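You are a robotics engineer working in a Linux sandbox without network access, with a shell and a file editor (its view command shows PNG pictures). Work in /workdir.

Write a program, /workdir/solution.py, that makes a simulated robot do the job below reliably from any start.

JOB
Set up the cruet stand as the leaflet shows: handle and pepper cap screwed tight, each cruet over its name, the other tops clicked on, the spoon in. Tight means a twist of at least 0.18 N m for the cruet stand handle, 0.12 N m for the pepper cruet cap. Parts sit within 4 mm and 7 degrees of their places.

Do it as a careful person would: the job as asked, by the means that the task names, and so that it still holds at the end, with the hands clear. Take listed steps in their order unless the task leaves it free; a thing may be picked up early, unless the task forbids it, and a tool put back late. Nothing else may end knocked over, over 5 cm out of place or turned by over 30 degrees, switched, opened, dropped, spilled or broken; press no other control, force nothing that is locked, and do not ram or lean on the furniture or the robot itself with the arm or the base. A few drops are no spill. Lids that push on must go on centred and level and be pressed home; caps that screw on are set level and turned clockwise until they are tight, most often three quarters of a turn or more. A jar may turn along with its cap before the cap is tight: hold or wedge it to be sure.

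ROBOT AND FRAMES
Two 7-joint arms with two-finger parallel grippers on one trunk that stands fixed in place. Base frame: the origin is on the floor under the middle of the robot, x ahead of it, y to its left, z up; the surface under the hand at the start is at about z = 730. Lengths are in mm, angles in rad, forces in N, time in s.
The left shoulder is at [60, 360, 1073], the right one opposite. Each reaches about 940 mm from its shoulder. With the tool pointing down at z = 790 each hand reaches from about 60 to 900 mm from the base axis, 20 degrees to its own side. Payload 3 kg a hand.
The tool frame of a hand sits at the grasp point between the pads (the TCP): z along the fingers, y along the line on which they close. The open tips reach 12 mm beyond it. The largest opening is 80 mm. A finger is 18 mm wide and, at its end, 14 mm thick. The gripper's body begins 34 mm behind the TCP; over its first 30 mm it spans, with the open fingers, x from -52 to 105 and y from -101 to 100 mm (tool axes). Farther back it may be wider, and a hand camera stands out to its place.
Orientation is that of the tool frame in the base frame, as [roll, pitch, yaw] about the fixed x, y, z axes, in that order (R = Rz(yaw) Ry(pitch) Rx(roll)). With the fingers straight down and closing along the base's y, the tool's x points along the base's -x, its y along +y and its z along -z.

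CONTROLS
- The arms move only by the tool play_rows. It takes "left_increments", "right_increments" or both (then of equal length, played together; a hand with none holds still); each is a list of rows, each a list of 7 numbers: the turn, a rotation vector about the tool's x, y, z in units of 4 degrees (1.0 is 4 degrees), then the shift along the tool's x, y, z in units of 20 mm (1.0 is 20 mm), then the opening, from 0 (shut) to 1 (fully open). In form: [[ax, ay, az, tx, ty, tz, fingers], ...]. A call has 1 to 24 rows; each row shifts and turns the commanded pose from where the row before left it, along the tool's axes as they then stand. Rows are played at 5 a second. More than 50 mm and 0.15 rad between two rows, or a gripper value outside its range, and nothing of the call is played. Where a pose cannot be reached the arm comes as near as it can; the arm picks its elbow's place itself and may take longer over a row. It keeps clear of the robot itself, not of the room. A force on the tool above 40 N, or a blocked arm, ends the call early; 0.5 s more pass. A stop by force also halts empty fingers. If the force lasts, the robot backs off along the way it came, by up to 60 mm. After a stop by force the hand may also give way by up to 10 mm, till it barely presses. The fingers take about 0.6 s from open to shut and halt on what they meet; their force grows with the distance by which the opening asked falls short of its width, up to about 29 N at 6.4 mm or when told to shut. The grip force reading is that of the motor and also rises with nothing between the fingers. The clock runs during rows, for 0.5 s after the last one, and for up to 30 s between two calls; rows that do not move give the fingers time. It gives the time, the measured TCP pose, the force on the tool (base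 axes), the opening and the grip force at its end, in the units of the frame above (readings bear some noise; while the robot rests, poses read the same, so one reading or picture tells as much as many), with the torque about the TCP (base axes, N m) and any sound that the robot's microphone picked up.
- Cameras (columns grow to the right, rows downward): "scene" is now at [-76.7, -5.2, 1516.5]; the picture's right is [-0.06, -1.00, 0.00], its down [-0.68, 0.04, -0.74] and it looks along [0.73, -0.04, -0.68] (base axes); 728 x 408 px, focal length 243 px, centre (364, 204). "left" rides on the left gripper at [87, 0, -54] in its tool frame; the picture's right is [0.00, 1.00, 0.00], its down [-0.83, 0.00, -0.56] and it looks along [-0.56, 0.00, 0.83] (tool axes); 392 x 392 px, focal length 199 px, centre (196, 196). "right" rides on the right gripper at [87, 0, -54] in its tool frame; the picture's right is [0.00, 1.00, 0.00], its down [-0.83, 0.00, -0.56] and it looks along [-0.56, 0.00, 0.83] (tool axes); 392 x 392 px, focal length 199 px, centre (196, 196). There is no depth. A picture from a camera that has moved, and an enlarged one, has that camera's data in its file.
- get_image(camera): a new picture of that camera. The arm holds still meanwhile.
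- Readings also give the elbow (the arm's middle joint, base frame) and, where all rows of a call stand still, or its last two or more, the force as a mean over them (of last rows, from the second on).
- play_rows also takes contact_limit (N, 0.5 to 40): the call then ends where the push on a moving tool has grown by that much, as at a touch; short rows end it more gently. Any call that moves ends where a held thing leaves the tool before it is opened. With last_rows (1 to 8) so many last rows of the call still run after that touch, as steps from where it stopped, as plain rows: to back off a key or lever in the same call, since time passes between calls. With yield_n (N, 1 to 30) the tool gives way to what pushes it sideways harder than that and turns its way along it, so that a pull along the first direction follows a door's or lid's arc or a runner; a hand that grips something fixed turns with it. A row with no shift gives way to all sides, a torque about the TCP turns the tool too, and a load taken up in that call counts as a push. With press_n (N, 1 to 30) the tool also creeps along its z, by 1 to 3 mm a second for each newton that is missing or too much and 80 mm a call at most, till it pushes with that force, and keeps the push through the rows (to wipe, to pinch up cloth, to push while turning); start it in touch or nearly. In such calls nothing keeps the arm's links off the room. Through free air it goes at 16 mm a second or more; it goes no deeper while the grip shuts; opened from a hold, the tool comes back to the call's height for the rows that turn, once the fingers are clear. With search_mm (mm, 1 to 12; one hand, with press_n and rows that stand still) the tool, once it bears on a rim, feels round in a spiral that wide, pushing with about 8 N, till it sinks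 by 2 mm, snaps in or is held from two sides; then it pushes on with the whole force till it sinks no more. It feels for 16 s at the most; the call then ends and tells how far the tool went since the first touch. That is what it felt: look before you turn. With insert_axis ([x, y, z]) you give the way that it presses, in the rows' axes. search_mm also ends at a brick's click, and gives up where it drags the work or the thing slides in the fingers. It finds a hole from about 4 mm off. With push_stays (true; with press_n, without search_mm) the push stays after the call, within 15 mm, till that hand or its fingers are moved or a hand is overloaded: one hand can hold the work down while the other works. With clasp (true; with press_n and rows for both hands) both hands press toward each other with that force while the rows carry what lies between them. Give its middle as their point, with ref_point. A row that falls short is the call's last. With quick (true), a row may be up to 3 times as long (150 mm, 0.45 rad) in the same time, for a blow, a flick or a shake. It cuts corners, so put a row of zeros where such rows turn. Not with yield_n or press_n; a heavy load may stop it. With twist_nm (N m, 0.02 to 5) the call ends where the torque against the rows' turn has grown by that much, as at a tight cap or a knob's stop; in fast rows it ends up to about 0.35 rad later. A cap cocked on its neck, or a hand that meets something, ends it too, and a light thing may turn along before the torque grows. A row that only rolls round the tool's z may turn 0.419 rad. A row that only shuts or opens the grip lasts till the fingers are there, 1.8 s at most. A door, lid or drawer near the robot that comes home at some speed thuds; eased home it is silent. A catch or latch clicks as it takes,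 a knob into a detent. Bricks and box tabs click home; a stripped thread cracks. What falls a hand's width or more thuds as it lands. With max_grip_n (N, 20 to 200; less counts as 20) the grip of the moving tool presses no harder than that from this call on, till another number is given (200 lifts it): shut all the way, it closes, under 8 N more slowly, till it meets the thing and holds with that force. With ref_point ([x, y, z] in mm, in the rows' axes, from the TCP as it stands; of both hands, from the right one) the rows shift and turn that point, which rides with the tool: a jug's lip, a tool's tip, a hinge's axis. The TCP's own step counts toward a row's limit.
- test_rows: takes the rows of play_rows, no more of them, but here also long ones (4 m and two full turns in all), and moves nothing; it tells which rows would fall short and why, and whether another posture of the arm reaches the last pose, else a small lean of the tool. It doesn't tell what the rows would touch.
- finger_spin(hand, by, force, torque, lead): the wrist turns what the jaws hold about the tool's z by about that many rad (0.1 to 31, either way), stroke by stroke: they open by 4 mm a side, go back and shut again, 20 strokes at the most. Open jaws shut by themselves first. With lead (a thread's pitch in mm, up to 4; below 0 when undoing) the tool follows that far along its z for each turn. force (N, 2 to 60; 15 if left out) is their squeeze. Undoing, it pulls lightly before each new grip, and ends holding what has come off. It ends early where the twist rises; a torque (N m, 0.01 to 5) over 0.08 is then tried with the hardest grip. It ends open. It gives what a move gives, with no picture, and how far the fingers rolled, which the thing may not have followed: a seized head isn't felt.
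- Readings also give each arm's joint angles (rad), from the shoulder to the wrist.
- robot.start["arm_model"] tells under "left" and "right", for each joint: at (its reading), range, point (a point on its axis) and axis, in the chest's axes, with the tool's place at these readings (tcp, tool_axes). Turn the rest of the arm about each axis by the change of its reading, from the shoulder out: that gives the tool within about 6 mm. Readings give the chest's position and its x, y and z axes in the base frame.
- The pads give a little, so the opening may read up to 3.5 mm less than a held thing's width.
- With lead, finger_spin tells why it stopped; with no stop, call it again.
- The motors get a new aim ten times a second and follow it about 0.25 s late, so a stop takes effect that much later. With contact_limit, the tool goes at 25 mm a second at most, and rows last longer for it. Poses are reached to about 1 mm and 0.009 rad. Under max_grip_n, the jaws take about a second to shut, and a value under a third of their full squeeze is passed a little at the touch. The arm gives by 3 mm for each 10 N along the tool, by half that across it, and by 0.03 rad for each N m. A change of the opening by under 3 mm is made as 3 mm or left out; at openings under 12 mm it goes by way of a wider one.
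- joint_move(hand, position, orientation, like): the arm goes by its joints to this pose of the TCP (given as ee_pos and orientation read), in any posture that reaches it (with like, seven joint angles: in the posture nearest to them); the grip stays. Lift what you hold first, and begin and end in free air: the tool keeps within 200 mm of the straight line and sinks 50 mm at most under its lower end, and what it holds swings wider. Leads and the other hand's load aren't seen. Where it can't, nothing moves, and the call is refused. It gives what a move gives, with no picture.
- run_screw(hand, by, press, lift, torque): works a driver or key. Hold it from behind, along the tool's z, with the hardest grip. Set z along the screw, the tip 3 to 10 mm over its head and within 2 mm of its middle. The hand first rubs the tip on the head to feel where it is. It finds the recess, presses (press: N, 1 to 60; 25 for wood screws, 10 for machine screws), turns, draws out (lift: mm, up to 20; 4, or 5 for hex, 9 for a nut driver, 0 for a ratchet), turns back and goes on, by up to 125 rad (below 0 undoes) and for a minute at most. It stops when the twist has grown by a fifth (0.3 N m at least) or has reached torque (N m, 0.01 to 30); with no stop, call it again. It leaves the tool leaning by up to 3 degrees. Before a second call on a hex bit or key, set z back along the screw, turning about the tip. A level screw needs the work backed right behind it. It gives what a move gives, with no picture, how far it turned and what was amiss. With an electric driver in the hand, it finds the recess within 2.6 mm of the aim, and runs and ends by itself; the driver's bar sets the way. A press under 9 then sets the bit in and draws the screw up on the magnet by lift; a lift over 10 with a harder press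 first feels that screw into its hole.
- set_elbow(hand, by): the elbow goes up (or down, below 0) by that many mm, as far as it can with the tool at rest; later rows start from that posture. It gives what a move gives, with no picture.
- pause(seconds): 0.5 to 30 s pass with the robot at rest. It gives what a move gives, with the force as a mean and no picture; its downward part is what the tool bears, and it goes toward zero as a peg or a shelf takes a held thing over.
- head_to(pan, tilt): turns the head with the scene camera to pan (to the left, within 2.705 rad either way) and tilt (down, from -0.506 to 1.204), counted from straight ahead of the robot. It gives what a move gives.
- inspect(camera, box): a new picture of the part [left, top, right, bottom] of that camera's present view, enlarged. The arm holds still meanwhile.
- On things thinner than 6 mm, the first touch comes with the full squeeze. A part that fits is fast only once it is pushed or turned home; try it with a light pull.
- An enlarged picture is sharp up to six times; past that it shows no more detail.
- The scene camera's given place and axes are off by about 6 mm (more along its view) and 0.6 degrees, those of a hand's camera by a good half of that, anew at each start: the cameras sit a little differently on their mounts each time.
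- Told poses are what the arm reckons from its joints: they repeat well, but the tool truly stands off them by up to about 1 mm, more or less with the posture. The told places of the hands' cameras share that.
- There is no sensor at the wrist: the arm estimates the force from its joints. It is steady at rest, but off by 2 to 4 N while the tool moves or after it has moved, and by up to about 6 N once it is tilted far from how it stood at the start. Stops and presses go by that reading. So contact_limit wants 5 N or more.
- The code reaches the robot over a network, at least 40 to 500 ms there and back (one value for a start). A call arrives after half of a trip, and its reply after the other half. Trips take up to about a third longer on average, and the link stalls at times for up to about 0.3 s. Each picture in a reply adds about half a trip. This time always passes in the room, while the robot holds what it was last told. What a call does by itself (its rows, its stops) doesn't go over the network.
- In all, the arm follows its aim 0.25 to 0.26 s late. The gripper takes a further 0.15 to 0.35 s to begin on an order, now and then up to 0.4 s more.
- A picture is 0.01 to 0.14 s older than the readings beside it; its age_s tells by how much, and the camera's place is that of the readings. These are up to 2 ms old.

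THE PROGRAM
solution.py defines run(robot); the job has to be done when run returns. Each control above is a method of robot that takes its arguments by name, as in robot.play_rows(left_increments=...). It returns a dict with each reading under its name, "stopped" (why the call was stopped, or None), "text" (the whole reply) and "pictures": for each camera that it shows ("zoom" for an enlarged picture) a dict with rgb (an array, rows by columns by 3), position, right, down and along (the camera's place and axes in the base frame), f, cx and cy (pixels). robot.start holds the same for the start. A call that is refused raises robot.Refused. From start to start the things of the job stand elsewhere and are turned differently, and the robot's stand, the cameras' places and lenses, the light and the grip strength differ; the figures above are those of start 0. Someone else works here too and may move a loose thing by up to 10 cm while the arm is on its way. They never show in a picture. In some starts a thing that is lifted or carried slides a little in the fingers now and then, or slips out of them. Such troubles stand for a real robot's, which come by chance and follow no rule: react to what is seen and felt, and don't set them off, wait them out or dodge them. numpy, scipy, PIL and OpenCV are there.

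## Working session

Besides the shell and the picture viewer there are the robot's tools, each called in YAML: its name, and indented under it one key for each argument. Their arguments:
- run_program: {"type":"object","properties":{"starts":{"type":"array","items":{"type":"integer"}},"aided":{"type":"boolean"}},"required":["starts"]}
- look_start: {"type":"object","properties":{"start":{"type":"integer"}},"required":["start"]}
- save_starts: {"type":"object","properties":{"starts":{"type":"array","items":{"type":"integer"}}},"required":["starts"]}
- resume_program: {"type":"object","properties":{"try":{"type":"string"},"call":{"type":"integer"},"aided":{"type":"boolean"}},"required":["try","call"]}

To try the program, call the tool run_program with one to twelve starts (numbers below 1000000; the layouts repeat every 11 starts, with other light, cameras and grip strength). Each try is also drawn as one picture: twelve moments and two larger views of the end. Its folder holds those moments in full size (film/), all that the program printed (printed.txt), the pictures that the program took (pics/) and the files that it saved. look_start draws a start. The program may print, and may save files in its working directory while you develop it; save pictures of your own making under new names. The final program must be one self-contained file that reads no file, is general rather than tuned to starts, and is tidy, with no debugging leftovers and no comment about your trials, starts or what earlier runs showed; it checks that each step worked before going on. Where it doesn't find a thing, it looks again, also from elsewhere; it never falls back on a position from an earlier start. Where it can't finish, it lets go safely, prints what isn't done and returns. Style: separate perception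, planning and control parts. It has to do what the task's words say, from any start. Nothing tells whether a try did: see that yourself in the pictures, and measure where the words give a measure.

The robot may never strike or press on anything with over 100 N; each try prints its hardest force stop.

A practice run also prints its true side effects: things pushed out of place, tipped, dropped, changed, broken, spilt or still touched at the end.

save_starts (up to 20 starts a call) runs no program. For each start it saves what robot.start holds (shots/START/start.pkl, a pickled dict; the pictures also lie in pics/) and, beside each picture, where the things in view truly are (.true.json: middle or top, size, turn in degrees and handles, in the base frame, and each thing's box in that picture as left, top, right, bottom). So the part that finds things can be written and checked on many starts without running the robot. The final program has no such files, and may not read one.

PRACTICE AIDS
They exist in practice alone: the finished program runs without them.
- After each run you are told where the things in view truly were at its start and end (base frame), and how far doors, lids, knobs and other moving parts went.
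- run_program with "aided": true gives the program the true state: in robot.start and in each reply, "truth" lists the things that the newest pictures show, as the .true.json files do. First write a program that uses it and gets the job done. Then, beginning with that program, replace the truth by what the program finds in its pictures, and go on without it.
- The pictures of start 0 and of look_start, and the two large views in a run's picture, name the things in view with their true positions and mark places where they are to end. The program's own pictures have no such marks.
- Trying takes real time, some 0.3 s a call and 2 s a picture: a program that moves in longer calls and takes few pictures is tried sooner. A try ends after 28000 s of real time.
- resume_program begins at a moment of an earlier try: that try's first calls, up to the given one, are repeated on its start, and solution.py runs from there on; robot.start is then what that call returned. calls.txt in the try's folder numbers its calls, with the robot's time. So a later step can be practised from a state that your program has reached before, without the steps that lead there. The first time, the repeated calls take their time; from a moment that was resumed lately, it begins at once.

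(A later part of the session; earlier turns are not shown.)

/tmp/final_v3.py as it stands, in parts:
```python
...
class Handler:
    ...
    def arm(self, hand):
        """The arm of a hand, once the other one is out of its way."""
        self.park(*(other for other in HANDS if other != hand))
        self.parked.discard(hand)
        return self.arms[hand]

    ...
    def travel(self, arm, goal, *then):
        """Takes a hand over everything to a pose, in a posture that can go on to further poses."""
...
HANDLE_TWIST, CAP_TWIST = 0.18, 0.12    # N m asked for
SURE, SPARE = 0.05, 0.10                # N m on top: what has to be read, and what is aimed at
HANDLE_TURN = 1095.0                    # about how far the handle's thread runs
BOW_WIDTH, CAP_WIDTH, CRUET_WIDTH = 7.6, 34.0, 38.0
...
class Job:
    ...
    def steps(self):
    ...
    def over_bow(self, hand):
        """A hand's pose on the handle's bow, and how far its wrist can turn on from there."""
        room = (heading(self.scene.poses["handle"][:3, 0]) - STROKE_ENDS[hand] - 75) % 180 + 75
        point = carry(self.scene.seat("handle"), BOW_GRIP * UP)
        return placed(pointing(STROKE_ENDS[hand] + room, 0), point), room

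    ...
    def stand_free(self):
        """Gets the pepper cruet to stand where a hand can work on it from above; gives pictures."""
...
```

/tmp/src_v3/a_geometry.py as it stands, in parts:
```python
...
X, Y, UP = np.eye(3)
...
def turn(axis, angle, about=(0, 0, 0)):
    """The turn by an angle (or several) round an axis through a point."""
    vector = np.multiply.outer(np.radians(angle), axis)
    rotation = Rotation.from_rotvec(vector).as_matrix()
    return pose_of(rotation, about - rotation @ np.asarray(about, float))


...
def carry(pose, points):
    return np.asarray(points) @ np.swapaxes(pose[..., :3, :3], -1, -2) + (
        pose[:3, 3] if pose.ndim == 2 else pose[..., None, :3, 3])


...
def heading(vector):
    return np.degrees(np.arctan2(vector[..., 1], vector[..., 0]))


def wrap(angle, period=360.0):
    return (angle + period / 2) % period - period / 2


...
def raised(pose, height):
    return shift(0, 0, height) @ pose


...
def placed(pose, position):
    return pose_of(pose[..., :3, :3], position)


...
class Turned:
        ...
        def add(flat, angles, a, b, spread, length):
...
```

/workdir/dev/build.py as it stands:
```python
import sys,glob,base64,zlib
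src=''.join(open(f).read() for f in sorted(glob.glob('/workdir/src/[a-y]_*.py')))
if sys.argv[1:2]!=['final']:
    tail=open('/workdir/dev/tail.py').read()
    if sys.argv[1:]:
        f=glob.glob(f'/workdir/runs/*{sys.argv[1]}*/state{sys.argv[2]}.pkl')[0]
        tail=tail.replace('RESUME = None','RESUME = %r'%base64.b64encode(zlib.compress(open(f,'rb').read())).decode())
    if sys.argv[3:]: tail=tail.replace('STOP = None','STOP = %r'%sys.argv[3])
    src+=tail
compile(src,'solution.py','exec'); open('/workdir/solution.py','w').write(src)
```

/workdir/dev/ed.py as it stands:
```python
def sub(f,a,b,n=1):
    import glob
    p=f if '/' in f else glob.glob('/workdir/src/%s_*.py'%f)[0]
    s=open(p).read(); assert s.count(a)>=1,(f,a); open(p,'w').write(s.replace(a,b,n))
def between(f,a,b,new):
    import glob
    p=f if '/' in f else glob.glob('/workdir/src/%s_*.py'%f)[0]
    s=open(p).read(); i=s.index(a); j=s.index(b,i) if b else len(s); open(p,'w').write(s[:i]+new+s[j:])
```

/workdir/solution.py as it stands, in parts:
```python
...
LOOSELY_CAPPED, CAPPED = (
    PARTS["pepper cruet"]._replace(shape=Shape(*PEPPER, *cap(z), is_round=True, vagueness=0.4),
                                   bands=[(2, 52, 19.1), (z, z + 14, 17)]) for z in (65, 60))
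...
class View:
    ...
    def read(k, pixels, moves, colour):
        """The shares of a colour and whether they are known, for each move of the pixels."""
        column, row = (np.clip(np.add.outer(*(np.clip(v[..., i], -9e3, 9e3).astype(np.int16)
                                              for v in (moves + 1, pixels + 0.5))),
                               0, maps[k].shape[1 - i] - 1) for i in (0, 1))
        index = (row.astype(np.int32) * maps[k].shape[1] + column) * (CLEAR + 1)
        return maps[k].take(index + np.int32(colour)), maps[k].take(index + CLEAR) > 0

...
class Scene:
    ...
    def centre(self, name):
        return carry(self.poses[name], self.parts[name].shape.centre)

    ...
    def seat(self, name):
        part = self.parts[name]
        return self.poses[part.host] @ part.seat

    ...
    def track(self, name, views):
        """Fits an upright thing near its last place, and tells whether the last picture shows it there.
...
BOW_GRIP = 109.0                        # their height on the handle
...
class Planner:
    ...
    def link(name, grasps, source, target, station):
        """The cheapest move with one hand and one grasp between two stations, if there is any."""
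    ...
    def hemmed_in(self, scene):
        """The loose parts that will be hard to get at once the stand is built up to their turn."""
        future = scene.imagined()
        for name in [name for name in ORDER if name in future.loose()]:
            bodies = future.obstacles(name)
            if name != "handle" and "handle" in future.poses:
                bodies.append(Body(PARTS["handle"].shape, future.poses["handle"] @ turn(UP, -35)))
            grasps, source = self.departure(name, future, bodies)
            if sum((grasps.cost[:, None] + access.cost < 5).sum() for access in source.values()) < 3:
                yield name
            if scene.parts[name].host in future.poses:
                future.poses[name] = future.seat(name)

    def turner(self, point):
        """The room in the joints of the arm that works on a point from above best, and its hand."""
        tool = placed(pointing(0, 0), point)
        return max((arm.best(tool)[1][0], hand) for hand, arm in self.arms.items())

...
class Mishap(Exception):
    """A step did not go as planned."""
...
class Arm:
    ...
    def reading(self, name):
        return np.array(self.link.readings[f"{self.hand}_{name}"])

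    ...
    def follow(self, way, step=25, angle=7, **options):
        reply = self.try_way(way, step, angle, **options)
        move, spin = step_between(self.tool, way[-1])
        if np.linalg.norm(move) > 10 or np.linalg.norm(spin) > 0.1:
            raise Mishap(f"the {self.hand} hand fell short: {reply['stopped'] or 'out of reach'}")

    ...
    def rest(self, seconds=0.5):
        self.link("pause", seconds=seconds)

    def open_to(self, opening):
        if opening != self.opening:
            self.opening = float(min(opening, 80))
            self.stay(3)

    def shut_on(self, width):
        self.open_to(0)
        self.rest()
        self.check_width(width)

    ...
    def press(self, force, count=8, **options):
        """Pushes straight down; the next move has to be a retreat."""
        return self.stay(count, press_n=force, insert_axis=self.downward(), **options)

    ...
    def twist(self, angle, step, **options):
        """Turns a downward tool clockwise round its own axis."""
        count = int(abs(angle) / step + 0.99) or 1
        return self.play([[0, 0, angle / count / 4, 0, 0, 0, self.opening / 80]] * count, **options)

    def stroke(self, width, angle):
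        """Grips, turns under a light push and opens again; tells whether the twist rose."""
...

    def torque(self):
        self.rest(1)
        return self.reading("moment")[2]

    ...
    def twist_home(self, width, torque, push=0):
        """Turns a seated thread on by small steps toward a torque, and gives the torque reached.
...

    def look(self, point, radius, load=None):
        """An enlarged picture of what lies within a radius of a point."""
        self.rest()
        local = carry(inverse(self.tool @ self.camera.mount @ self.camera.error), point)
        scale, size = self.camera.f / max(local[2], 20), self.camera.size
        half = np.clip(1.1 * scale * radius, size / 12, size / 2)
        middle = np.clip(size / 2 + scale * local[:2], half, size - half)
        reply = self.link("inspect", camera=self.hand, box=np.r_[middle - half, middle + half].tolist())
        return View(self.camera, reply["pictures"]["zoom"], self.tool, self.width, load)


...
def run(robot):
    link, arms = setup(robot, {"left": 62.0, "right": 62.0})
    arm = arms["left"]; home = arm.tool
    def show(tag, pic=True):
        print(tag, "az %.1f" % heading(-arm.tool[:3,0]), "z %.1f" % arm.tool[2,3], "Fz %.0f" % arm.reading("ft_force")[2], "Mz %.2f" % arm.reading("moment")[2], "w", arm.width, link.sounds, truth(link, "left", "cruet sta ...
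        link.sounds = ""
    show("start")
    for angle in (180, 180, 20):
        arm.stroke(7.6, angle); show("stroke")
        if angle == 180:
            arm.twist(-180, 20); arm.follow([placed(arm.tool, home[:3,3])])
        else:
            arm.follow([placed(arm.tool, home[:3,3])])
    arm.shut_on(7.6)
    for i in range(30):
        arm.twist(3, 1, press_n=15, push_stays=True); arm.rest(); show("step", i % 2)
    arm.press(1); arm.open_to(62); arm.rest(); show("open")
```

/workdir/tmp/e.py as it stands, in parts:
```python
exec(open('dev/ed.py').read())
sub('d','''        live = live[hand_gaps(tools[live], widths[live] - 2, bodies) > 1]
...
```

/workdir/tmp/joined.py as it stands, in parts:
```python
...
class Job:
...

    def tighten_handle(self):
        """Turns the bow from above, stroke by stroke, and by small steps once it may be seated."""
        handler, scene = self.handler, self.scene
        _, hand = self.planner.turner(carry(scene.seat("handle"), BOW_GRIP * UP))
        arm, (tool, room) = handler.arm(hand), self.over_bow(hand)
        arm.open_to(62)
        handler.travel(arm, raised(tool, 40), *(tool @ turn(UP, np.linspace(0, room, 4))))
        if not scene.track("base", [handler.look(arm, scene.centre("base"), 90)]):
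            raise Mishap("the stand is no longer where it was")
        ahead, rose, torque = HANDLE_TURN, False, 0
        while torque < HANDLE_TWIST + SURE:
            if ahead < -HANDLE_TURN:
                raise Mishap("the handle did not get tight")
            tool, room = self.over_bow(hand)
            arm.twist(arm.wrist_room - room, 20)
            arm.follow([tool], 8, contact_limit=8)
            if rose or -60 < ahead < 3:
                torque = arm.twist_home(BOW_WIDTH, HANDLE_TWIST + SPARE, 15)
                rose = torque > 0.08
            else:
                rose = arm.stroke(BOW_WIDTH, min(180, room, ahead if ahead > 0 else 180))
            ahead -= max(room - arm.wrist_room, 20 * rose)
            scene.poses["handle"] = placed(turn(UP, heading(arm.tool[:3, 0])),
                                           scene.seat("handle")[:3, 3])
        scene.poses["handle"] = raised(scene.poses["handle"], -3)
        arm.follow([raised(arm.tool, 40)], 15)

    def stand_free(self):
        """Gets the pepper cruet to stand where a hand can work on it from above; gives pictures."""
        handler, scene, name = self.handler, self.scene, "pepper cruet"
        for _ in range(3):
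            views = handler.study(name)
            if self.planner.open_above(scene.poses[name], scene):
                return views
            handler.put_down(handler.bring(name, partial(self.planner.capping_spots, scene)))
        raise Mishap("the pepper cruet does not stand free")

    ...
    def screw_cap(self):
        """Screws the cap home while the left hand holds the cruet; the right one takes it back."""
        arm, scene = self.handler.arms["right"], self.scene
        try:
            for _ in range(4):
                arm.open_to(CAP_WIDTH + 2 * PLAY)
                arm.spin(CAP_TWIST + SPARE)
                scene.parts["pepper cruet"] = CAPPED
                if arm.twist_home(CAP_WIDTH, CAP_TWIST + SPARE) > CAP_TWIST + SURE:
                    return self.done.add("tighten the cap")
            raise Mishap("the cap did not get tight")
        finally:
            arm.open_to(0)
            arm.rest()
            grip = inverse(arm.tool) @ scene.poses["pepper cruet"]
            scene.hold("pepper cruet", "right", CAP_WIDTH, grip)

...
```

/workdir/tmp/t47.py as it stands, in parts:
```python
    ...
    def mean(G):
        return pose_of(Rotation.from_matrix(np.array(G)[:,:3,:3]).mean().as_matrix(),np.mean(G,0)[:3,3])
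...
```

```bash
cd /workdir && for s in 049_start151 044_start138 049_start149; do echo == $s; sed -n '/===== tighten the cap/,/===== [sm]/p' runs/$s/log.txt | grep -B16 -A2 "twist_home" | sed -E 's/ q \[[^]]*\]//' | cut -c1-260 | tail -16; done
```

```text
== 049_start151
    602 play_ l 3  [598.4 -56.5 953. ] az-75 l105 r0 F [ 1.3 -2.8  2.5] Mz 0.23 w 37.0  
    604 play_ r 3  [ 599.4  -59.7 1009. ] az60 l0 r0 F [ 1.1 -0.3  1.7] Mz -0.12 w 44.0  
    605 finge r 0  [ 599.7  -59.4 1005. ] az45 l0 r0 F [ 0.7 -0.2  0.8] Mz -0.09 w 51.4 the twist at the wrist rose to the torque asked for {'fingers rolled': 7.243, 'strokes': 5}
    606 play_ r 3  [ 599.8  -59.5 1005.1] az45 l0 r0 F [1.  0.  1.1] Mz -0.07 w 33.3  
    608 play_ r 4  [ 599.7  -59.4 1005.1] az45 l0 r0 F [0.8 0.6 1.3] Mz 0.32 w 33.3  
    610 play_ r 2  [ 599.6  -59.4 1005.1] az44 l0 r0 F [ 1.2 -0.8  1.1] Mz 0.41 w 33.3  
    612 play_ r 2  [ 599.6  -59.4 1005.1] az41 l0 r0 F [1.1 0.2 2.2] Mz 0.28 w 33.4  
    614 play_ r 2  [ 599.6  -59.3 1005. ] az39 l0 r0 F [ 1.7 -0.1  0.9] Mz 0.29 w 33.6  
    616 play_ r 2  [ 599.6  -59.4 1005.1] az37 l0 r0 F [1.2 0.  2.1] Mz 0.32 w 33.8  
    618 play_ r 2  [ 599.6  -59.4 1005.1] az35 l0 r0 F [ 1.4 -0.8  2.2] Mz 0.29 w 33.8  
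    620 play_ r 2  [ 599.6  -59.4 1004.9] az33 l0 r0 F [ 1.8 -0.5  1.8] Mz 0.17 w 33.8  
    622 play_ r 2  [ 599.7  -59.5 1005.1] az31 l0 r0 F [1.  0.8 0.7] Mz 0.11 w 33.8  
    624 play_ r 3  [ 599.7  -59.4 1005.1] az30 l0 r0 F [1.5 0.1 0.9] Mz -0.14 w 51.7  
   twist_home 0.22
    626 play_ r 3  [ 599.7  -59.4 1005.1] az30 l0 r0 F [1.1 0.2 1.3] Mz -0.15 w 33.8  
    628 play_ l 3  [598.3 -56.7 952.9] az-75 l105 r0 F [ 0.9 -2.4  2.8] Mz 0.22 w 70.1  
== 044_start138
    842 play_ l 3  [599.3 -57.  954. ] az-75 l105 r0 F [-5.6 -2.3  3.6] Mz 0.22 w 36.7  
    844 play_ r 3  [ 601.1  -59.2 1010.2] az60 l0 r0 F [ 1.  -1.4  0.8] Mz -0.15 w 44.6  
    845 finge r 0  [ 601.   -59.5 1005.8] az50 l0 r0 F [2.5 0.6 1.2] Mz -0.1 w 51.5 the twist at the wrist rose to the torque asked for {'fingers rolled': 7.261, 'strokes': 5}
    846 play_ r 3  [ 601.   -59.5 1005.8] az50 l0 r0 F [2.8 0.5 1.3] Mz -0.08 w 33.1  
    848 play_ r 4  [ 600.9  -59.5 1005.9] az49 l0 r0 F [ 1.6 -0.9  0.2] Mz 0.1 w 33.1  
    850 play_ r 2  [ 600.8  -59.4 1005.9] az48 l1 r0 F [-0.6 -0.8  0.8] Mz 0.2 w 33.5  
    852 play_ r 2  [ 600.7  -59.3 1005.8] az45 l0 r0 F [ 1.5 -1.4  0.9] Mz 0.22 w 33.5  
    854 play_ r 2  [ 600.7  -59.3 1005.8] az44 l1 r0 F [2.4 0.  0.6] Mz 0.21 w 33.5  
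    856 play_ r 2  [ 600.8  -59.2 1005.8] az42 l0 r0 F [ 1.9 -0.8  1.2] Mz 0.24 w 33.8  
    858 play_ r 2  [ 600.8  -59.3 1005.7] az39 l0 r0 F [ 1.5 -1.4  0.4] Mz 0.14 w 33.8  
    860 play_ r 2  [ 600.8  -59.3 1005.8] az37 l1 r0 F [ 1.9 -0.4  1.8] Mz 0.02 w 33.8  
    862 play_ r 2  [ 600.7  -59.4 1005.7] az35 l0 r0 F [ 1.1 -0.7  1. ] Mz 0.1 w 33.5  
    864 play_ r 3  [ 600.8  -59.3 1005.8] az35 l0 r0 F [0.4 0.2 0.9] Mz -0.09 w 51.5  
   twist_home 0.19
    866 play_ r 3  [ 600.8  -59.4 1005.8] az35 l0 r0 F [0.2 0.6 1. ] Mz -0.1 w 33.5  
    868 play_ l 3  [599.3 -56.9 953.9] az-75 l105 r0 F [-5.  -3.5  3.2] Mz 0.28 w 69.8  
== 049_start149
   refit_held pepper cruet s0.41 seen 396 err [-0.7 -0.7  2.1] t0/1 y100/57@0 in tool [ 0.1  0.8 72.8] lean -0.2
    503 play_ l 3  [ 499.9  450.1 1150.4] az1 l20 r180 F [ 0.  -0.6 -1.4] Mz -0.01 w 70.2  
    504 play_ l 3  [ 499.9  450.1 1150.4] az1 l20 r180 F [ 0.  -0.6 -1.4] Mz -0.01 w 70.2  
    505 joint l 0  [548.6 130.6 953. ] az-75 l105 r0 F [-2.5 -1.2  2.9] Mz 0.67 w 70.2  
    507 play_ l 6  [580.5   9.4 936.1] az-75 l105 r0 F [-1.6  0.7  3.8] Mz 0.53 w 70.2  
    508 play_ l 15 {'contact_limit': 8} [598.6 -56.3 953.8] az-75 l105 r0 F [-1.3  0.4 -0.2] Mz 0.44 w 70.2  
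    509 play_ l 3  [598.9 -56.3 954.3] az-75 l105 r0 F [ 0.  -0.2  0.7] Mz 0.29 w 37.0  
    511 play_ r 3  [ 600.1  -59.3 1010.3] az60 l0 r0 F [0.  1.3 0.5] Mz -0.14 w 44.5  
    512 finge r 0  [ 598.8  -58.9 1005.3] az36 l0 r0 F [-0.3  2.4  1. ] Mz -0.09 w 51.0 the twist at the wrist rose to the torque asked for {'fingers rolled': 7.714, 'strokes': 5}
    513 play_ r 3  [ 598.8  -58.9 1005.3] az36 l0 r0 F [-0.2  2.4  1.1] Mz -0.08 w 33.1  
    515 play_ r 4  [ 598.8  -58.9 1005.4] az35 l0 r0 F [-0.3  1.3  1.6] Mz 0.14 w 33.0  
    517 play_ r 2  [ 598.7  -58.9 1005.3] az34 l1 r0 F [-0.2  1.6  1.1] Mz 0.44 w 33.1  
    519 play_ r 3  [ 598.9  -59.1 1005.3] az33 l1 r0 F [-0.1  0.7 -0.2] Mz -0.12 w 51.0  
   twist_home 0.55
    521 play_ r 3  [ 598.8  -59.  1005.3] az33 l1 r0 F [-0.5  0.4 -0.3] Mz -0.09 w 33.3  
    523 play_ l 3  [598.7 -56.4 953.8] az-75 l105 r0 F [-2.1  0.2  2.2] Mz 0.55 w 69.9  
```

```bash
cd /workdir && sed -i 's/for i in range(30):/for i in range(22):/; s/press_n=15, push_stays=True); arm.rest(); show("step", i % 2)/press_n=30, push_stays=True); arm.rest(); show("step", i % 2)/; s/arm.twist(3, 1, press_n/arm.twist(5, 1, press_n/' solution.py && tail -20 solution.py
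```

```text
    r = link("get_image", camera=hand)
    return " ".join("%s z%.2f yaw %.1f" % (n.split()[-1], t["centre"][2], t["yaw"]) for t in r.get("truth", []) for n in names if t["name"] == n)

def run(robot):
    link, arms = setup(robot, {"left": 62.0, "right": 62.0})
    arm = arms["left"]; home = arm.tool
    def show(tag, pic=True):
        print(tag, "az %.1f" % heading(-arm.tool[:3,0]), "z %.1f" % arm.tool[2,3], "Fz %.0f" % arm.reading("ft_force")[2], "Mz %.2f" % arm.reading("moment")[2], "w", arm.width, link.sounds, truth(link, "left", "cruet stand base", "cruet stand handle") if pic else "")
        link.sounds = ""
    show("start")
    for angle in (180, 180, 20):
        arm.stroke(7.6, angle); show("stroke")
        if angle == 180:
            arm.twist(-180, 20); arm.follow([placed(arm.tool, home[:3,3])])
        else:
            arm.follow([placed(arm.tool, home[:3,3])])
    arm.shut_on(7.6)
    for i in range(22):
        arm.twist(5, 1, press_n=30, push_stays=True); arm.rest(); show("step", i % 2)
    arm.press(1); arm.open_to(62); arm.rest(); show("open")
```

resume_program:
  try: "050_start157"
  call: 321
  aided: true

```text
start 157: the program ran to its end; ended at 703 s after 88 calls; force stops 1, the hardest at 40 N; side effects: none; picture: runs/053_start157/film.png
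truly, at the start (base frame, mm): cruet stand base middle [745.0, 40.0, 782.0], turned -90.0 degrees; cruet ring frame middle [838.0, -301.0, 752.0], turned -107.0 degrees; oil cruet middle [763.0, 271.0, 784.0], turned 169.0 degrees; vinegar cruet middle [659.0, 330.0, 784.0], turned -105.0 degrees; pepper cruet middle [850.0, 394.0, 777.0], turned -144.0 degrees; mustard cruet middle [789.0, 341.0, 774.0], turned -179.0 degrees; mustard spoon middle [779.0, -145.0, 751.0], turned -63.0 degrees; cruet stand handle middle [901.0, -158.0, 745.0], turned 133.0 degrees; oil stopper middle [636.0, 104.0, 752.0], turned -135.0 degrees; vinegar stopper middle [701.0, 165.0, 752.0], turned -25.0 degrees; pepper cruet cap middle [719.0, -201.0, 755.0], turned 6.0 degrees; mustard cruet lid middle [718.0, -296.0, 750.0], turned 123.0 degrees; green baize board middle [745.0, 40.0, 758.0], turned -90.0 degrees
truly, at the end (base frame, mm): cruet stand base middle [746.0, 40.0, 782.0], turned -118.0 degrees; cruet ring frame middle [746.0, 40.0, 797.0], turned -120.0 degrees; oil cruet middle [764.0, 271.0, 784.0], turned 169.0 degrees; vinegar cruet middle [660.0, 330.0, 784.0], turned -105.0 degrees; pepper cruet middle [851.0, 394.0, 777.0], turned -144.0 degrees; mustard cruet middle [790.0, 341.0, 774.0], turned -179.0 degrees; mustard spoon middle [779.0, -145.0, 751.0], turned -63.0 degrees; cruet stand handle middle [746.0, 40.0, 866.0], turned 36.0 degrees; oil stopper middle [637.0, 104.0, 752.0], turned -135.0 degrees; vinegar stopper middle [701.0, 165.0, 752.0], turned -25.0 degrees; pepper cruet cap middle [719.0, -201.0, 755.0], turned 6.0 degrees; mustard cruet lid middle [718.0, -296.0, 750.0], turned 123.0 degrees; green baize board middle [745.0, 40.0,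 758.0], turned -90.0 degrees; cruet stand leaflet middle [1073.0, -20.0, 863.0], turned -99.0 degrees
start az -25.7 z 919.6 Fz 2 Mz 0.24 w 61.7  base z782.00 yaw -90.0 handle z867.00 yaw 155.0
stroke az 154.7 z 919.6 Fz 0 Mz 0.01 w 61.9  base z782.00 yaw -89.0 handle z866.00 yaw -25.0
stroke az 154.5 z 920.6 Fz 0 Mz 0.05 w 62.2  base z782.00 yaw -90.0 handle z866.00 yaw 155.0
stroke az -45.6 z 921.6 Fz 1 Mz -0.05 w 62.4  base z782.00 yaw -90.0 handle z866.00 yaw 135.0
step az -50.3 z 919.1 Fz 29 Mz 0.16 w 7.2  
step az -55.7 z 913.7 Fz 28 Mz 0.08 w 7.4  base z782.00 yaw -90.0 handle z866.00 yaw 124.0
step az -60.6 z 913.6 Fz 29 Mz -0.05 w 7.4  
step az -65.8 z 913.5 Fz 28 Mz 0.04 w 7.4  base z782.00 yaw -90.0 handle z866.00 yaw 114.0
step az -70.4 z 913.5 Fz 30 Mz 0.08 w 7.4  
step az -75.4 z 913.4 Fz 30 Mz 0.13 w 7.4  base z782.00 yaw -90.0 handle z866.00 yaw 105.0
step az -80.3 z 913.6 Fz 31 Mz 0.05 w 7.4  
step az -85.4 z 913.5 Fz 29 Mz 0.14 w 7.4  base z782.00 yaw -90.0 handle z866.00 yaw 96.0
step az -90.3 z 913.5 Fz 31 Mz 0.31 w 7.7  
step az -94.9 z 913.2 Fz 31 Mz 0.45 w 7.7  base z782.00 yaw -90.0 handle z866.00 yaw 88.0
step az -99.7 z 912.4 Fz 30 Mz 0.50 w 7.9  
step az -104.4 z 912.0 Fz 29 Mz 0.50 w 8.2  base z782.00 yaw -90.0 handle z866.00 yaw 81.0
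step az -109.1 z 911.3 Fz 29 Mz 0.55 w 8.9  
step az -114.2 z 910.1 Fz 29 Mz 0.84 w 9.8  base z782.00 yaw -90.0 handle z866.00 yaw 76.0
step az -119.2 z 909.7 Fz 30 Mz 0.55 w 10.8  
step az -124.2 z 909.3 Fz 31 Mz 0.78 w 11.5  base z782.00 yaw -91.0 handle z866.00 yaw 71.0
step az -128.9 z 908.8 Fz 29 Mz 0.72 w 12.2  
step az -134.1 z 908.6 Fz 29 Mz 0.87 w 13.2  base z782.00 yaw -94.0 handle z866.00 yaw 65.0
step az -138.9 z 908.3 Fz 29 Mz 0.82 w 13.9  
step az -143.9 z 908.2 Fz 30 Mz 0.88 w 14.4  base z782.00 yaw -99.0 handle z865.00 yaw 58.0
step az -148.8 z 907.9 Fz 31 Mz 0.89 w 15.1  
step az -154.1 z 907.5 Fz 28 Mz 0.95 w 15.4  base z782.00 yaw -105.0 handle z865.00 yaw 50.0
open az -154.2 z 900.1 Fz 2 Mz 0.09 w 62.4  base z782.00 yaw -118.0 handle z866.00 yaw 36.0
```

```bash
cd /workdir && cp /tmp/final_v3.py solution.py && python - <<'E'
exec(open('dev/ed.py').read())
between('e','    def torque(self):','    def look(self, point','''    def torque_after(self, angle, **options):
        """Turns a downward tool a little, and gives the torque that is then read at rest."""
        self.twist(angle, 1, **options)
        self.rest()
        return self.reading("moment")[2]

    def tare(self):
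        """The mean torque that the open hand reads as it steps round to where it is.

        A single reading tells little, since the joints' friction is in it.
        """
        self.twist(-12, 6)
        return np.mean([self.torque_after(2) for _ in range(6)])

    def spin(self, torque):
        """Screws on what the open fingers surround, and tells whether the twist rose."""
        reply = self.link("finger_spin", hand=self.hand, by=9.0, force=25, torque=torque, lead=4.0)
        self.opening = self.width
        return "twist" in (reply["stopped"] or "")

    def wring(self, width):
        """Turns a seated cap till the hardest grip slips, and gives the torque held for three steps."""
        opening, tare = self.opening, self.tare()
        self.shut_on(width)
        torques = [self.torque_after(1.5) - tare for _ in range(7)]
        self.open_to(opening)
        return np.convolve(torques, np.ones(3) / 3, "valid").max()

''')
between('g','    def tighten_handle(self):','    def stand_free(self):','''    def watch_stand(self, arm):
        """Looks at the stand past a hand that is lined up with the bow; gives the base's heading."""
        scene = self.scene
        scene.poses["handle"] = placed(turn(UP, heading(arm.tool[:3, 0])), scene.seat("handle")[:3, 3])
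        if not scene.track("base", [self.handler.look(arm, scene.centre("base"), 90)]):
            raise Mishap("the stand is no longer where it was")
        return heading(scene.poses["base"][:3, 0])

    def turn_home(self, arm, push):
        """Turns the bow by small steps while it pushes the stand down, till that turns along.

        Gives the torque of the last steps, and whether the stand was seen to turn.
        """
        opening, tare, start = arm.opening, arm.tare(), self.watch_stand(arm)
        torques, along = [], False
        arm.shut_on(BOW_WIDTH)
        while not along and len(torques) < 16:
            torques.append(arm.torque_after(4, press_n=push, push_stays=True) - tare)
            along = wrap(start - self.watch_stand(arm)) > 3
        arm.press(1)
        arm.open_to(opening)
        return np.mean(torques[-2:]), along

    def tighten_handle(self):
        """Turns the bow from above, stroke by stroke, and by small steps once it may be seated."""
        scene, retries = self.scene, self.failures["tighten the handle"]
        _, hand = self.planner.turner(carry(scene.seat("handle"), BOW_GRIP * UP))
        arm, (tool, room) = self.handler.arm(hand), self.over_bow(hand)
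        arm.open_to(62)
        self.handler.travel(arm, raised(tool, 40), *(tool @ turn(UP, np.linspace(0, room, 4))))
        ahead, rose, torque, along = HANDLE_TURN, retries > 0, 0, False
        while not along and ahead > -HANDLE_TURN:
            self.watch_stand(arm)
            tool, room = self.over_bow(hand)
            arm.twist(arm.wrist_room - room, 20)
            arm.follow([tool], 8, contact_limit=8)
            if rose or -60 < ahead < 3:
                torque, along = self.turn_home(arm, min(15 + 3 * retries, 24))
                rose = torque > 0.1
            else:
                rose = arm.stroke(BOW_WIDTH, min(180, room, ahead if ahead > 0 else 180))
            ahead -= max(room - arm.wrist_room, 20 * rose)
        self.watch_stand(arm)
        scene.poses["handle"] = raised(scene.poses["handle"], -3)
        arm.follow([raised(arm.tool, 40)], 15)
        if not along or torque < HANDLE_TWIST + SURE:
            raise Mishap("the handle did not get tight")
        print(f"The handle is tight, with {torque:.2f} N m.")

''')
sub('g','''                arm.spin(CAP_TWIST + SPARE)
                scene.parts["pepper cruet"] = CAPPED
                if arm.twist_home(CAP_WIDTH, CAP_TWIST + SPARE) > CAP_TWIST + SURE:
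                    return self.done.add("tighten the cap")
''','''                rose = arm.spin(CAP_TWIST + SPARE)
                scene.parts["pepper cruet"] = CAPPED
                if rose and (torque := arm.wring(CAP_WIDTH)) > CAP_TWIST + SURE:
                    print(f"The cap is tight, with {torque:.2f} N m.")
                    return self.done.add("tighten the cap")
''')
sub('d','turn(UP, -35)','turn(UP, -42)')
E
grep -n "def wrap" -A3 src/a_geometry.py; grep -n "def heading" -A3 src/a_geometry.py; awk 'length>105' src/*.py; sed -i 's/^_wrap(Arm, "twist_home".*/_wrap(Arm, "wring", lambda s, r, *a: "%.2f" % r)\n_wrap(Arm, "tare", lambda s, r, *a: "%.2f" % r)\n_wrap(Arm, "torque_after", lambda s, r, *a: "%.2f other %.2f" % (r, s.link.readings[("left" if s.hand == "right" else "right") + "_moment"][2]))\n_wrap(Job, "turn_home", lambda s, r, *a: "%.2f %s" % r)\n_wrap(Job, "watch_stand", lambda s, r, *a: "%.1f %s" % (r, err(s.scene, "handle")))/' dev/tail.py; grep -n "wring" dev/tail.py; grep -n "^=====" runs/049_start15[12]/log.txt | grep tighten
```

```text
72:def wrap(angle, period=360.0):
73-    return (angle + period / 2) % period - period / 2
74-
75-
68:def heading(vector):
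69-    return np.degrees(np.arctan2(vector[..., 1], vector[..., 0]))
70-
71-
70:_wrap(Arm, "wring", lambda s, r, *a: "%.2f" % r)
runs/049_start151/log.txt:283:===== tighten the handle () call 330 [494s]
runs/049_start151/log.txt:476:===== tighten the cap () call 558 [809s]
runs/049_start152/log.txt:234:===== tighten the handle () call 281 [421s]
runs/049_start152/log.txt:447:===== tighten the cap () call 527 [712s]
```

```bash
cd /workdir && export OMP_NUM_THREADS=1 OPENBLAS_NUM_THREADS=1; python - <<'E'
exec(open('dev/ed.py').read())
sub('g','''        scene.poses["handle"] = placed(turn(UP, heading(arm.tool[:3, 0])), scene.seat("handle")[:3, 3])
        if not scene.track("base", [self.handler.look(arm, scene.centre("base"), 90)]):
            raise Mishap("the stand is no longer where it was")
''','''        seen = scene.track("base", [self.handler.look(arm, scene.centre("base"), 90)])
        scene.poses["handle"] = placed(turn(UP, heading(arm.tool[:3, 0])), scene.seat("handle")[:3, 3])
        if not seen:
            raise Mishap("the stand is no longer where it was")
''')
E
python dev/build.py && sed -i 's/^STOP = None/STOP = "mount the oil cruet"/' solution.py && grep -n "^STOP" solution.py
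```

```text
2541:STOP = "mount the oil cruet"
```

run_program:
  starts: [157,156,154,159]
  aided: true

```text
start 157: the program ran to its end; ended at 1058 s after 603 calls; force stops 0; side effects: none; picture: runs/054_start157/film.png
truly, at the start (base frame, mm): cruet stand base middle [745.0, 40.0, 782.0], turned -90.0 degrees; cruet ring frame middle [838.0, -301.0, 752.0], turned -107.0 degrees; oil cruet middle [763.0, 271.0, 784.0], turned 169.0 degrees; vinegar cruet middle [659.0, 330.0, 784.0], turned -105.0 degrees; pepper cruet middle [850.0, 394.0, 777.0], turned -144.0 degrees; mustard cruet middle [789.0, 341.0, 774.0], turned -179.0 degrees; mustard spoon middle [779.0, -145.0, 751.0], turned -63.0 degrees; cruet stand handle middle [901.0, -158.0, 745.0], turned 133.0 degrees; oil stopper middle [636.0, 104.0, 752.0], turned -135.0 degrees; vinegar stopper middle [701.0, 165.0, 752.0], turned -25.0 degrees; pepper cruet cap middle [719.0, -201.0, 755.0], turned 6.0 degrees; mustard cruet lid middle [718.0, -296.0, 750.0], turned 123.0 degrees; green baize board middle [745.0, 40.0, 758.0], turned -90.0 degrees
truly, at the end (base frame, mm): cruet stand base middle [748.0, 40.0, 782.0], turned -93.0 degrees; cruet ring frame middle [748.0, 41.0, 797.0], turned -94.0 degrees; oil cruet middle [764.0, 271.0, 784.0], turned 169.0 degrees; vinegar cruet middle [660.0, 330.0, 784.0], turned -105.0 degrees; pepper cruet middle [635.0, -39.0, 777.0], turned -94.0 degrees; mustard cruet middle [790.0, 341.0, 774.0], turned -179.0 degrees; mustard spoon middle [779.0, -145.0, 751.0], turned -63.0 degrees; cruet stand handle middle [748.0, 40.0, 866.0], turned 76.0 degrees; oil stopper middle [637.0, 104.0, 752.0], turned -135.0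 degrees; vinegar stopper middle [701.0, 165.0, 752.0], turned -25.0 degrees; pepper cruet cap middle [635.0, -39.0, 815.0], turned -70.0 degrees; mustard cruet lid middle [718.0, -296.0, 750.0], turned 123.0 degrees; green baize board middle [746.0, 40.0, 758.0], turned -90.0 degrees; cruet stand leaflet middle [1073.0, -20.0, 863.0], turned -99.0 degrees
The handle is tight, with 0.42 N m.
The cap is tight, with 0.28 N m.

start 156: the program ran to its end; ended at 1216 s after 683 calls; force stops 0; side effects: none; picture: runs/054_start156/film.png
truly, at the start (base frame, mm): cruet stand base middle [725.0, 91.0, 782.0], turned -90.0 degrees; cruet ring frame middle [783.0, -241.0, 752.0], turned -143.0 degrees; oil cruet middle [844.0, 43.0, 784.0], turned 103.0 degrees; vinegar cruet middle [735.0, 331.0, 784.0], turned 99.0 degrees; pepper cruet middle [783.0, 421.0, 777.0], turned -152.0 degrees; mustard cruet middle [916.0, 256.0, 755.0], turned 85.0 degrees; mustard spoon middle [625.0, -69.0, 751.0], turned 53.0 degrees; cruet stand handle middle [677.0, -177.0, 749.0], turned 95.0 degrees; oil stopper middle [610.0, 251.0, 752.0], turned 103.0 degrees; vinegar stopper middle [767.0, 191.0, 752.0], turned 171.0 degrees; pepper cruet cap middle [698.0, -96.0, 755.0], turned -156.0 degrees; mustard cruet lid middle [882.0, -68.0, 746.0], turned -102.0 degrees; green baize board middle [725.0, 91.0, 758.0], turned -90.0 degrees
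truly, at the end (base frame, mm): cruet stand base middle [728.0, 91.0, 782.0], turned -95.0 degrees; cruet ring frame middle [728.0, 91.0, 797.0], turned -96.0 degrees; oil cruet middle [845.0, 43.0, 784.0], turned 103.0 degrees; vinegar cruet middle [736.0, 331.0, 784.0], turned 99.0 degrees; pepper cruet middle [755.0, -106.0, 777.0], turned -122.0 degrees; mustard cruet middle [916.0, 256.0, 755.0], turned 85.0 degrees; mustard spoon middle [626.0, -69.0, 751.0], turned 53.0 degrees; cruet stand handle middle [728.0, 91.0, 866.0], turned 69.0 degrees; oil stopper middle [610.0, 251.0, 752.0], turned 103.0 degrees; vinegar stopper middle [767.0, 191.0, 752.0], turned 171.0 degrees; pepper cruet cap middle [755.0, -106.0, 815.0], turned 103.0 degrees; mustard cruet lid middle [884.0, -68.0, 746.0], turned -101.0 degrees; green baize board middle [726.0, 91.0, 758.0], turned -90.0 degrees; cruet stand leaflet middle [1045.0, 175.0, 863.0], turned -88.0 degrees
The handle is tight, with 0.77 N m.
While trying to set the cap on: the left hand lost what it held.
The cap is tight, with 0.51 N m.

start 154: the program ran to its end; ended at 1113 s after 670 calls; force stops 0; side effects: none; picture: runs/054_start154/film.png
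truly, at the start (base frame, mm): cruet stand base middle [741.0, -47.0, 782.0], turned -91.0 degrees; cruet ring frame middle [839.0, -381.0, 752.0], turned 88.0 degrees; oil cruet middle [793.0, 218.0, 784.0], turned -1.0 degrees; vinegar cruet middle [622.0, 205.0, 784.0], turned -77.0 degrees; pepper cruet middle [873.0, 84.0, 777.0], turned 131.0 degrees; mustard cruet middle [870.0, -26.0, 774.0], turned 7.0 degrees; mustard spoon middle [851.0, -253.0, 751.0], turned -92.0 degrees; cruet stand handle middle [665.0, -277.0, 749.0], turned 36.0 degrees; oil stopper middle [705.0, 306.0, 752.0], turned 164.0 degrees; vinegar stopper middle [765.0, 67.0, 752.0], turned -2.0 degrees; pepper cruet cap middle [753.0, -216.0, 755.0], turned 173.0 degrees; mustard cruet lid middle [603.0, -395.0, 750.0], turned -141.0 degrees; green baize board middle [741.0, -47.0, 758.0], turned -91.0 degrees
truly, at the end (base frame, mm): cruet stand base middle [793.0, -57.0, 782.0], turned -101.0 degrees; cruet ring frame middle [793.0, -57.0, 797.0], turned 79.0 degrees; oil cruet middle [793.0, 218.0, 784.0], turned -1.0 degrees; vinegar cruet middle [623.0, 206.0, 784.0], turned -77.0 degrees; pepper cruet middle [632.0, -4.0, 777.0], turned -154.0 degrees; mustard cruet middle [635.0, 137.0, 774.0], turned 37.0 degrees; mustard spoon middle [851.0, -253.0, 751.0], turned -92.0 degrees; cruet stand handle middle [793.0, -57.0, 866.0], turned 83.0 degrees; oil stopper middle [706.0, 306.0, 752.0], turned 164.0 degrees; vinegar stopper middle [765.0, 67.0, 752.0], turned -2.0 degrees; pepper cruet cap middle [632.0, -4.0, 815.0], turned 87.0 degrees; mustard cruet lid middle [604.0, -395.0, 750.0], turned -141.0 degrees; green baize board middle [741.0, -47.0, 758.0], turned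 -91.0 degrees; cruet stand leaflet middle [1077.0, -16.0, 863.0], turned -105.0 degrees
While trying to mount the frame: the base is no longer where it was.
The handle is tight, with 0.55 N m.
The cap is tight, with 0.37 N m.

start 159: the program ran to its end; ended at 1084 s after 627 calls; force stops 0; side effects: none; picture: runs/054_start159/film.png
truly, at the start (base frame, mm): cruet stand base middle [736.0, 112.0, 782.0], turned -89.0 degrees; cruet ring frame middle [851.0, -201.0, 752.0], turned 49.0 degrees; oil cruet middle [849.0, 112.0, 784.0], turned -95.0 degrees; vinegar cruet middle [664.0, 443.0, 784.0], turned 152.0 degrees; pepper cruet middle [875.0, 393.0, 777.0], turned -122.0 degrees; mustard cruet middle [852.0, 240.0, 774.0], turned -42.0 degrees; mustard spoon middle [726.0, -219.0, 751.0], turned -131.0 degrees; cruet stand handle middle [643.0, -57.0, 749.0], turned 7.0 degrees; oil stopper middle [613.0, 178.0, 752.0], turned -160.0 degrees; vinegar stopper middle [738.0, 219.0, 752.0], turned 2.0 degrees; pepper cruet cap middle [632.0, -174.0, 755.0], turned 50.0 degrees; mustard cruet lid middle [774.0, -34.0, 750.0], turned 54.0 degrees; green baize board middle [736.0, 112.0, 758.0], turned -89.0 degrees
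truly, at the end (base frame, mm): cruet stand base middle [750.0, 121.0, 782.0], turned -103.0 degrees; cruet ring frame middle [750.0, 122.0, 797.0], turned 77.0 degrees; oil cruet middle [849.0, 112.0, 784.0], turned -95.0 degrees; vinegar cruet middle [665.0, 443.0, 784.0], turned 152.0 degrees; pepper cruet middle [628.0, 40.0, 777.0], turned -54.0 degrees; mustard cruet middle [853.0, 240.0, 774.0], turned -42.0 degrees; cruet stand handle middle [750.0, 121.0, 866.0], turned 82.0 degrees; oil stopper middle [742.0, -117.0, 752.0], turned 40.0 degrees; vinegar stopper middle [739.0, 219.0, 752.0], turned 2.0 degrees; pepper cruet cap middle [628.0, 40.0, 815.0], turned -4.0 degrees; mustard cruet lid middle [775.0, -34.0, 750.0], turned 54.0 degrees; green baize board middle [736.0, 112.0, 758.0], turned -89.0 degrees
The handle is tight, with 0.51 N m.
The cap is tight, with 0.42 N m.
```

```bash
cd /workdir && for s in 157 156 154 159; do echo == $s; sed -n '/===== tighten the handle/,/===== [sm]/p' runs/054_start$s/log.txt | grep -E "torque_after|tare|watch_stand|turn_home|twist_nm" | awk '/torque_after/{printf "%s ", $2} /tare/{printf "TARE %s | ", $2} /watch_stand/{printf "(%s) ", $2} /turn_home/{print "=>", $2, $3} /twist_nm/{printf "\n stroke%s ", (/torque grew/?"!":"")}'; echo; echo cap:;  sed -n '/===== tighten the cap/,/===== [sm]/p' runs/054_start$s/log.txt | grep -E "torque_after|tare|wring|finge" | awk '/torque_after/{printf "%s/%s ", $2,$4} /tare/{printf "TARE %s | ", $2} /wring/{print "=>", $2} /finge/{print $(NF-2), $NF}'; done; grep -n "track base\|find_stand \|=====" runs/054_start159/log.txt | cut -c1-120 | sed -n '1,75p' | grep -v "1 views s.* y-\?[0-2]/-\(89\|90\)"
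```

```text
== 157
(0.1) 
 stroke (1.8) 
 stroke (1.8) 
 stroke (1.9) 
 stroke (1.9) 
 stroke (1.8) 
 stroke (1.8) 
 stroke (1.8) -0.07 0.12 0.00 0.20 0.16 0.06 TARE 0.08 | (1.8) 0.14 (1.7) 0.03 (1.5) 0.18 (1.4) -0.01 (1.4) 0.30 (1.2) 0.55 (1.0) 0.41 (0.7) 0.51 (0.2) 0.49 (-1.9) => 0.42 True
(-3.5) 
cap:
7.278, 5}
-0.19/-0.12 -0.20/-0.10 -0.01/-0.12 -0.07/-0.11 -0.09/-0.13 -0.18/-0.13 TARE -0.12 | 0.18/-0.44 0.15/-0.43 0.14/-0.39 0.17/-0.40 0.11/-0.38 0.10/-0.37 0.21/-0.32 => 0.28
== 156
(0.2) 
 stroke (3.5) 
 stroke (2.9) 
 stroke (2.9) 
 stroke (2.9) 
 stroke (3.0) 
 stroke (3.0) 
 stroke (2.9) 0.19 0.07 0.04 0.08 0.03 0.01 TARE 0.07 | (2.9) 0.00 (2.6) 0.22 (2.4) 0.19 (2.3) 0.20 (2.2) 0.32 (2.1) 0.56 (1.9) 0.58 (1.7) 0.69 (1.5) 0.73 (1.3) 0.81 (0.6) 0.87 (-1.3) => 0.77 True
(-5.6) 
cap:
7.714, 5}
0.05/0.17 0.05/0.17 0.04/0.17 0.00/0.15 0.06/0.15 0.09/0.16 TARE 0.05 | 0.50/-0.18 0.60/-0.22 0.57/-0.23 0.52/-0.23 0.47/-0.16 0.48/-0.11 0.38/0.01 => 0.51
== 154
(3.1) 
 stroke (3.2) 
 stroke (3.2) 
 stroke (3.0) 
 stroke (2.7) 
 stroke (2.7) 
 stroke (2.8) 
 stroke (1.8) -0.05 -0.02 -0.08 -0.05 -0.05 0.09 TARE -0.03 | (1.8) 0.25 (0.4) 0.27 (0.1) 0.37 (0.0) 0.44 (-0.2) 0.48 (-0.4) 0.54 (-0.6) 0.55 (-0.8) 0.50 (-5.6) => 0.55 True
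(-11.1) 
cap:
7.522, 5}
0.04/0.33 0.08/0.35 0.03/0.35 -0.05/0.33 -0.05/0.32 -0.02/0.33 TARE 0.00 | 0.21/0.09 0.39/-0.13 0.40/-0.11 0.34/-0.04 0.34/-0.07 0.40/-0.06 0.30/-0.02 => 0.37
== 159
(1.0) 
 stroke (0.8) 
 stroke (-0.5) 
 stroke (-1.0) 
 stroke (-1.8) 
 stroke (-2.9) 
 stroke (-3.1) 
 stroke (-3.9) -0.02 0.13 -0.08 -0.05 0.03 0.09 TARE 0.02 | (-3.9) 0.22 (-4.5) 0.15 (-4.6) 0.11 (-4.7) 0.28 (-4.9) 0.17 (-5.0) 0.47 (-5.2) 0.58 (-5.4) 0.47 (-9.9) => 0.51 True
(-13.2) 
cap:
7.575, 5}
0.28/0.63 0.22/0.68 0.18/0.65 0.29/0.66 0.11/0.64 0.11/0.61 TARE 0.20 | 0.39/0.43 0.59/0.31 0.68/0.32 0.59/0.28 0.52/0.39 0.62/0.40 0.50/0.44 => 0.42
1:===== find the things () call 0 [0s]
86:   track base True 16 views s0.62/0.00 seen 6507/0 err [-0.2 -0.2 -0.2] t0/0 y1/-89@0
98:===== make room () call 147 [190s]
136:===== mount the frame () call 189 [268s]
166:   track base True 2 views s0.55/0.56 seen 1432/660 err [-0.2 -0.4 -0.3] t0/0 y1/-89@0
170:   track base True 3 views s0.56/0.58 seen 2045/581 err [-0.3 -0.3 -0.6] t0/0 y1/-89@0
181:   track base True 2 views s0.56/0.59 seen 1564/835 err [ 0.4 -0.5 -0.1] t0/0 y1/-89@0
183:===== mount the handle () call 232 [318s]
218:   track base True 2 views s0.49/0.48 seen 1753/689 err [0.2 0.4 0.1] t0/0 y1/-89@0
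222:   track base True 3 views s0.45/0.35 seen 2395/644 err [ 0.4  0.4 -0. ] t0/0 y1/-89@0
226:   track base True 4 views s0.42/0.37 seen 3254/861 err [ 0.5  0.4 -0.2] t0/0 y1/-89@0
253:   track base True 2 views s0.54/0.65 seen 638/412 err [0.2 0.5 0.3] t0/0 y1/-89@0
255:===== tighten the handle () call 300 [379s]
289:   track base True 1 views s0.51/0.52 seen 1625/1620 err [1.5 0.2 1.4] t0/0 y-1/-91@0
299:   track base True 1 views s0.51/0.52 seen 1618/1618 err [1.7 0.5 1.3] t0/0 y-2/-92@0
309:   track base True 1 views s0.51/0.52 seen 1618/1630 err [1.9 0.7 1.3] t0/0 y-3/-93@0
319:   track base True 1 views s0.51/0.52 seen 1631/1618 err [1.5 1.1 1.3] t0/0 y-3/-93@0
329:   track base True 1 views s0.47/0.47 seen 1691/1696 err [1.6 0.7 0.6] t0/0 y-4/-94@0
348:   track base True 1 views s0.50/0.50 seen 1638/1636 err [1.4 0.7 0.5] t0/0 y-4/-94@0
354:   track base True 1 views s0.51/0.51 seen 1634/1648 err [0.9 1.4 0.5] t0/0 y-4/-94@0
359:   track base True 1 views s0.50/0.51 seen 1681/1667 err [1.1 1.2 0.5] t0/0 y-5/-94@0
364:   track base True 1 views s0.50/0.50 seen 1697/1694 err [1.4 1.  0.4] t0/0 y-5/-94@0
369:   track base True 1 views s0.50/0.50 seen 1715/1713 err [1.2 1.5 0.4] t0/0 y-5/-95@0
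374:   track base True 1 views s0.50/0.50 seen 1692/1687 err [1.3 1.5 0.6] t0/0 y-5/-95@0
379:   track base True 1 views s0.50/0.51 seen 1705/1690 err [1.4 1.6 0.4] t0/0 y-5/-95@0
384:   track base True 1 views s0.50/0.50 seen 1704/1697 err [0.9 1.5 0.4] t0/0 y-5/-95@0
389:   track base True 1 views s0.50/0.50 seen 1678/1679 err [1.5 1.1 0.4] t0/0 y-10/-100@0
395:   track base True 1 views s0.50/0.50 seen 1671/1672 err [1.1 1.6 0.5] t0/0 y-13/-103@0
398:===== set the cap on () call 431 [522s]
496:===== tighten the cap () call 535 [625s]
582:===== mount the oil cruet () call 627 [760s]
```

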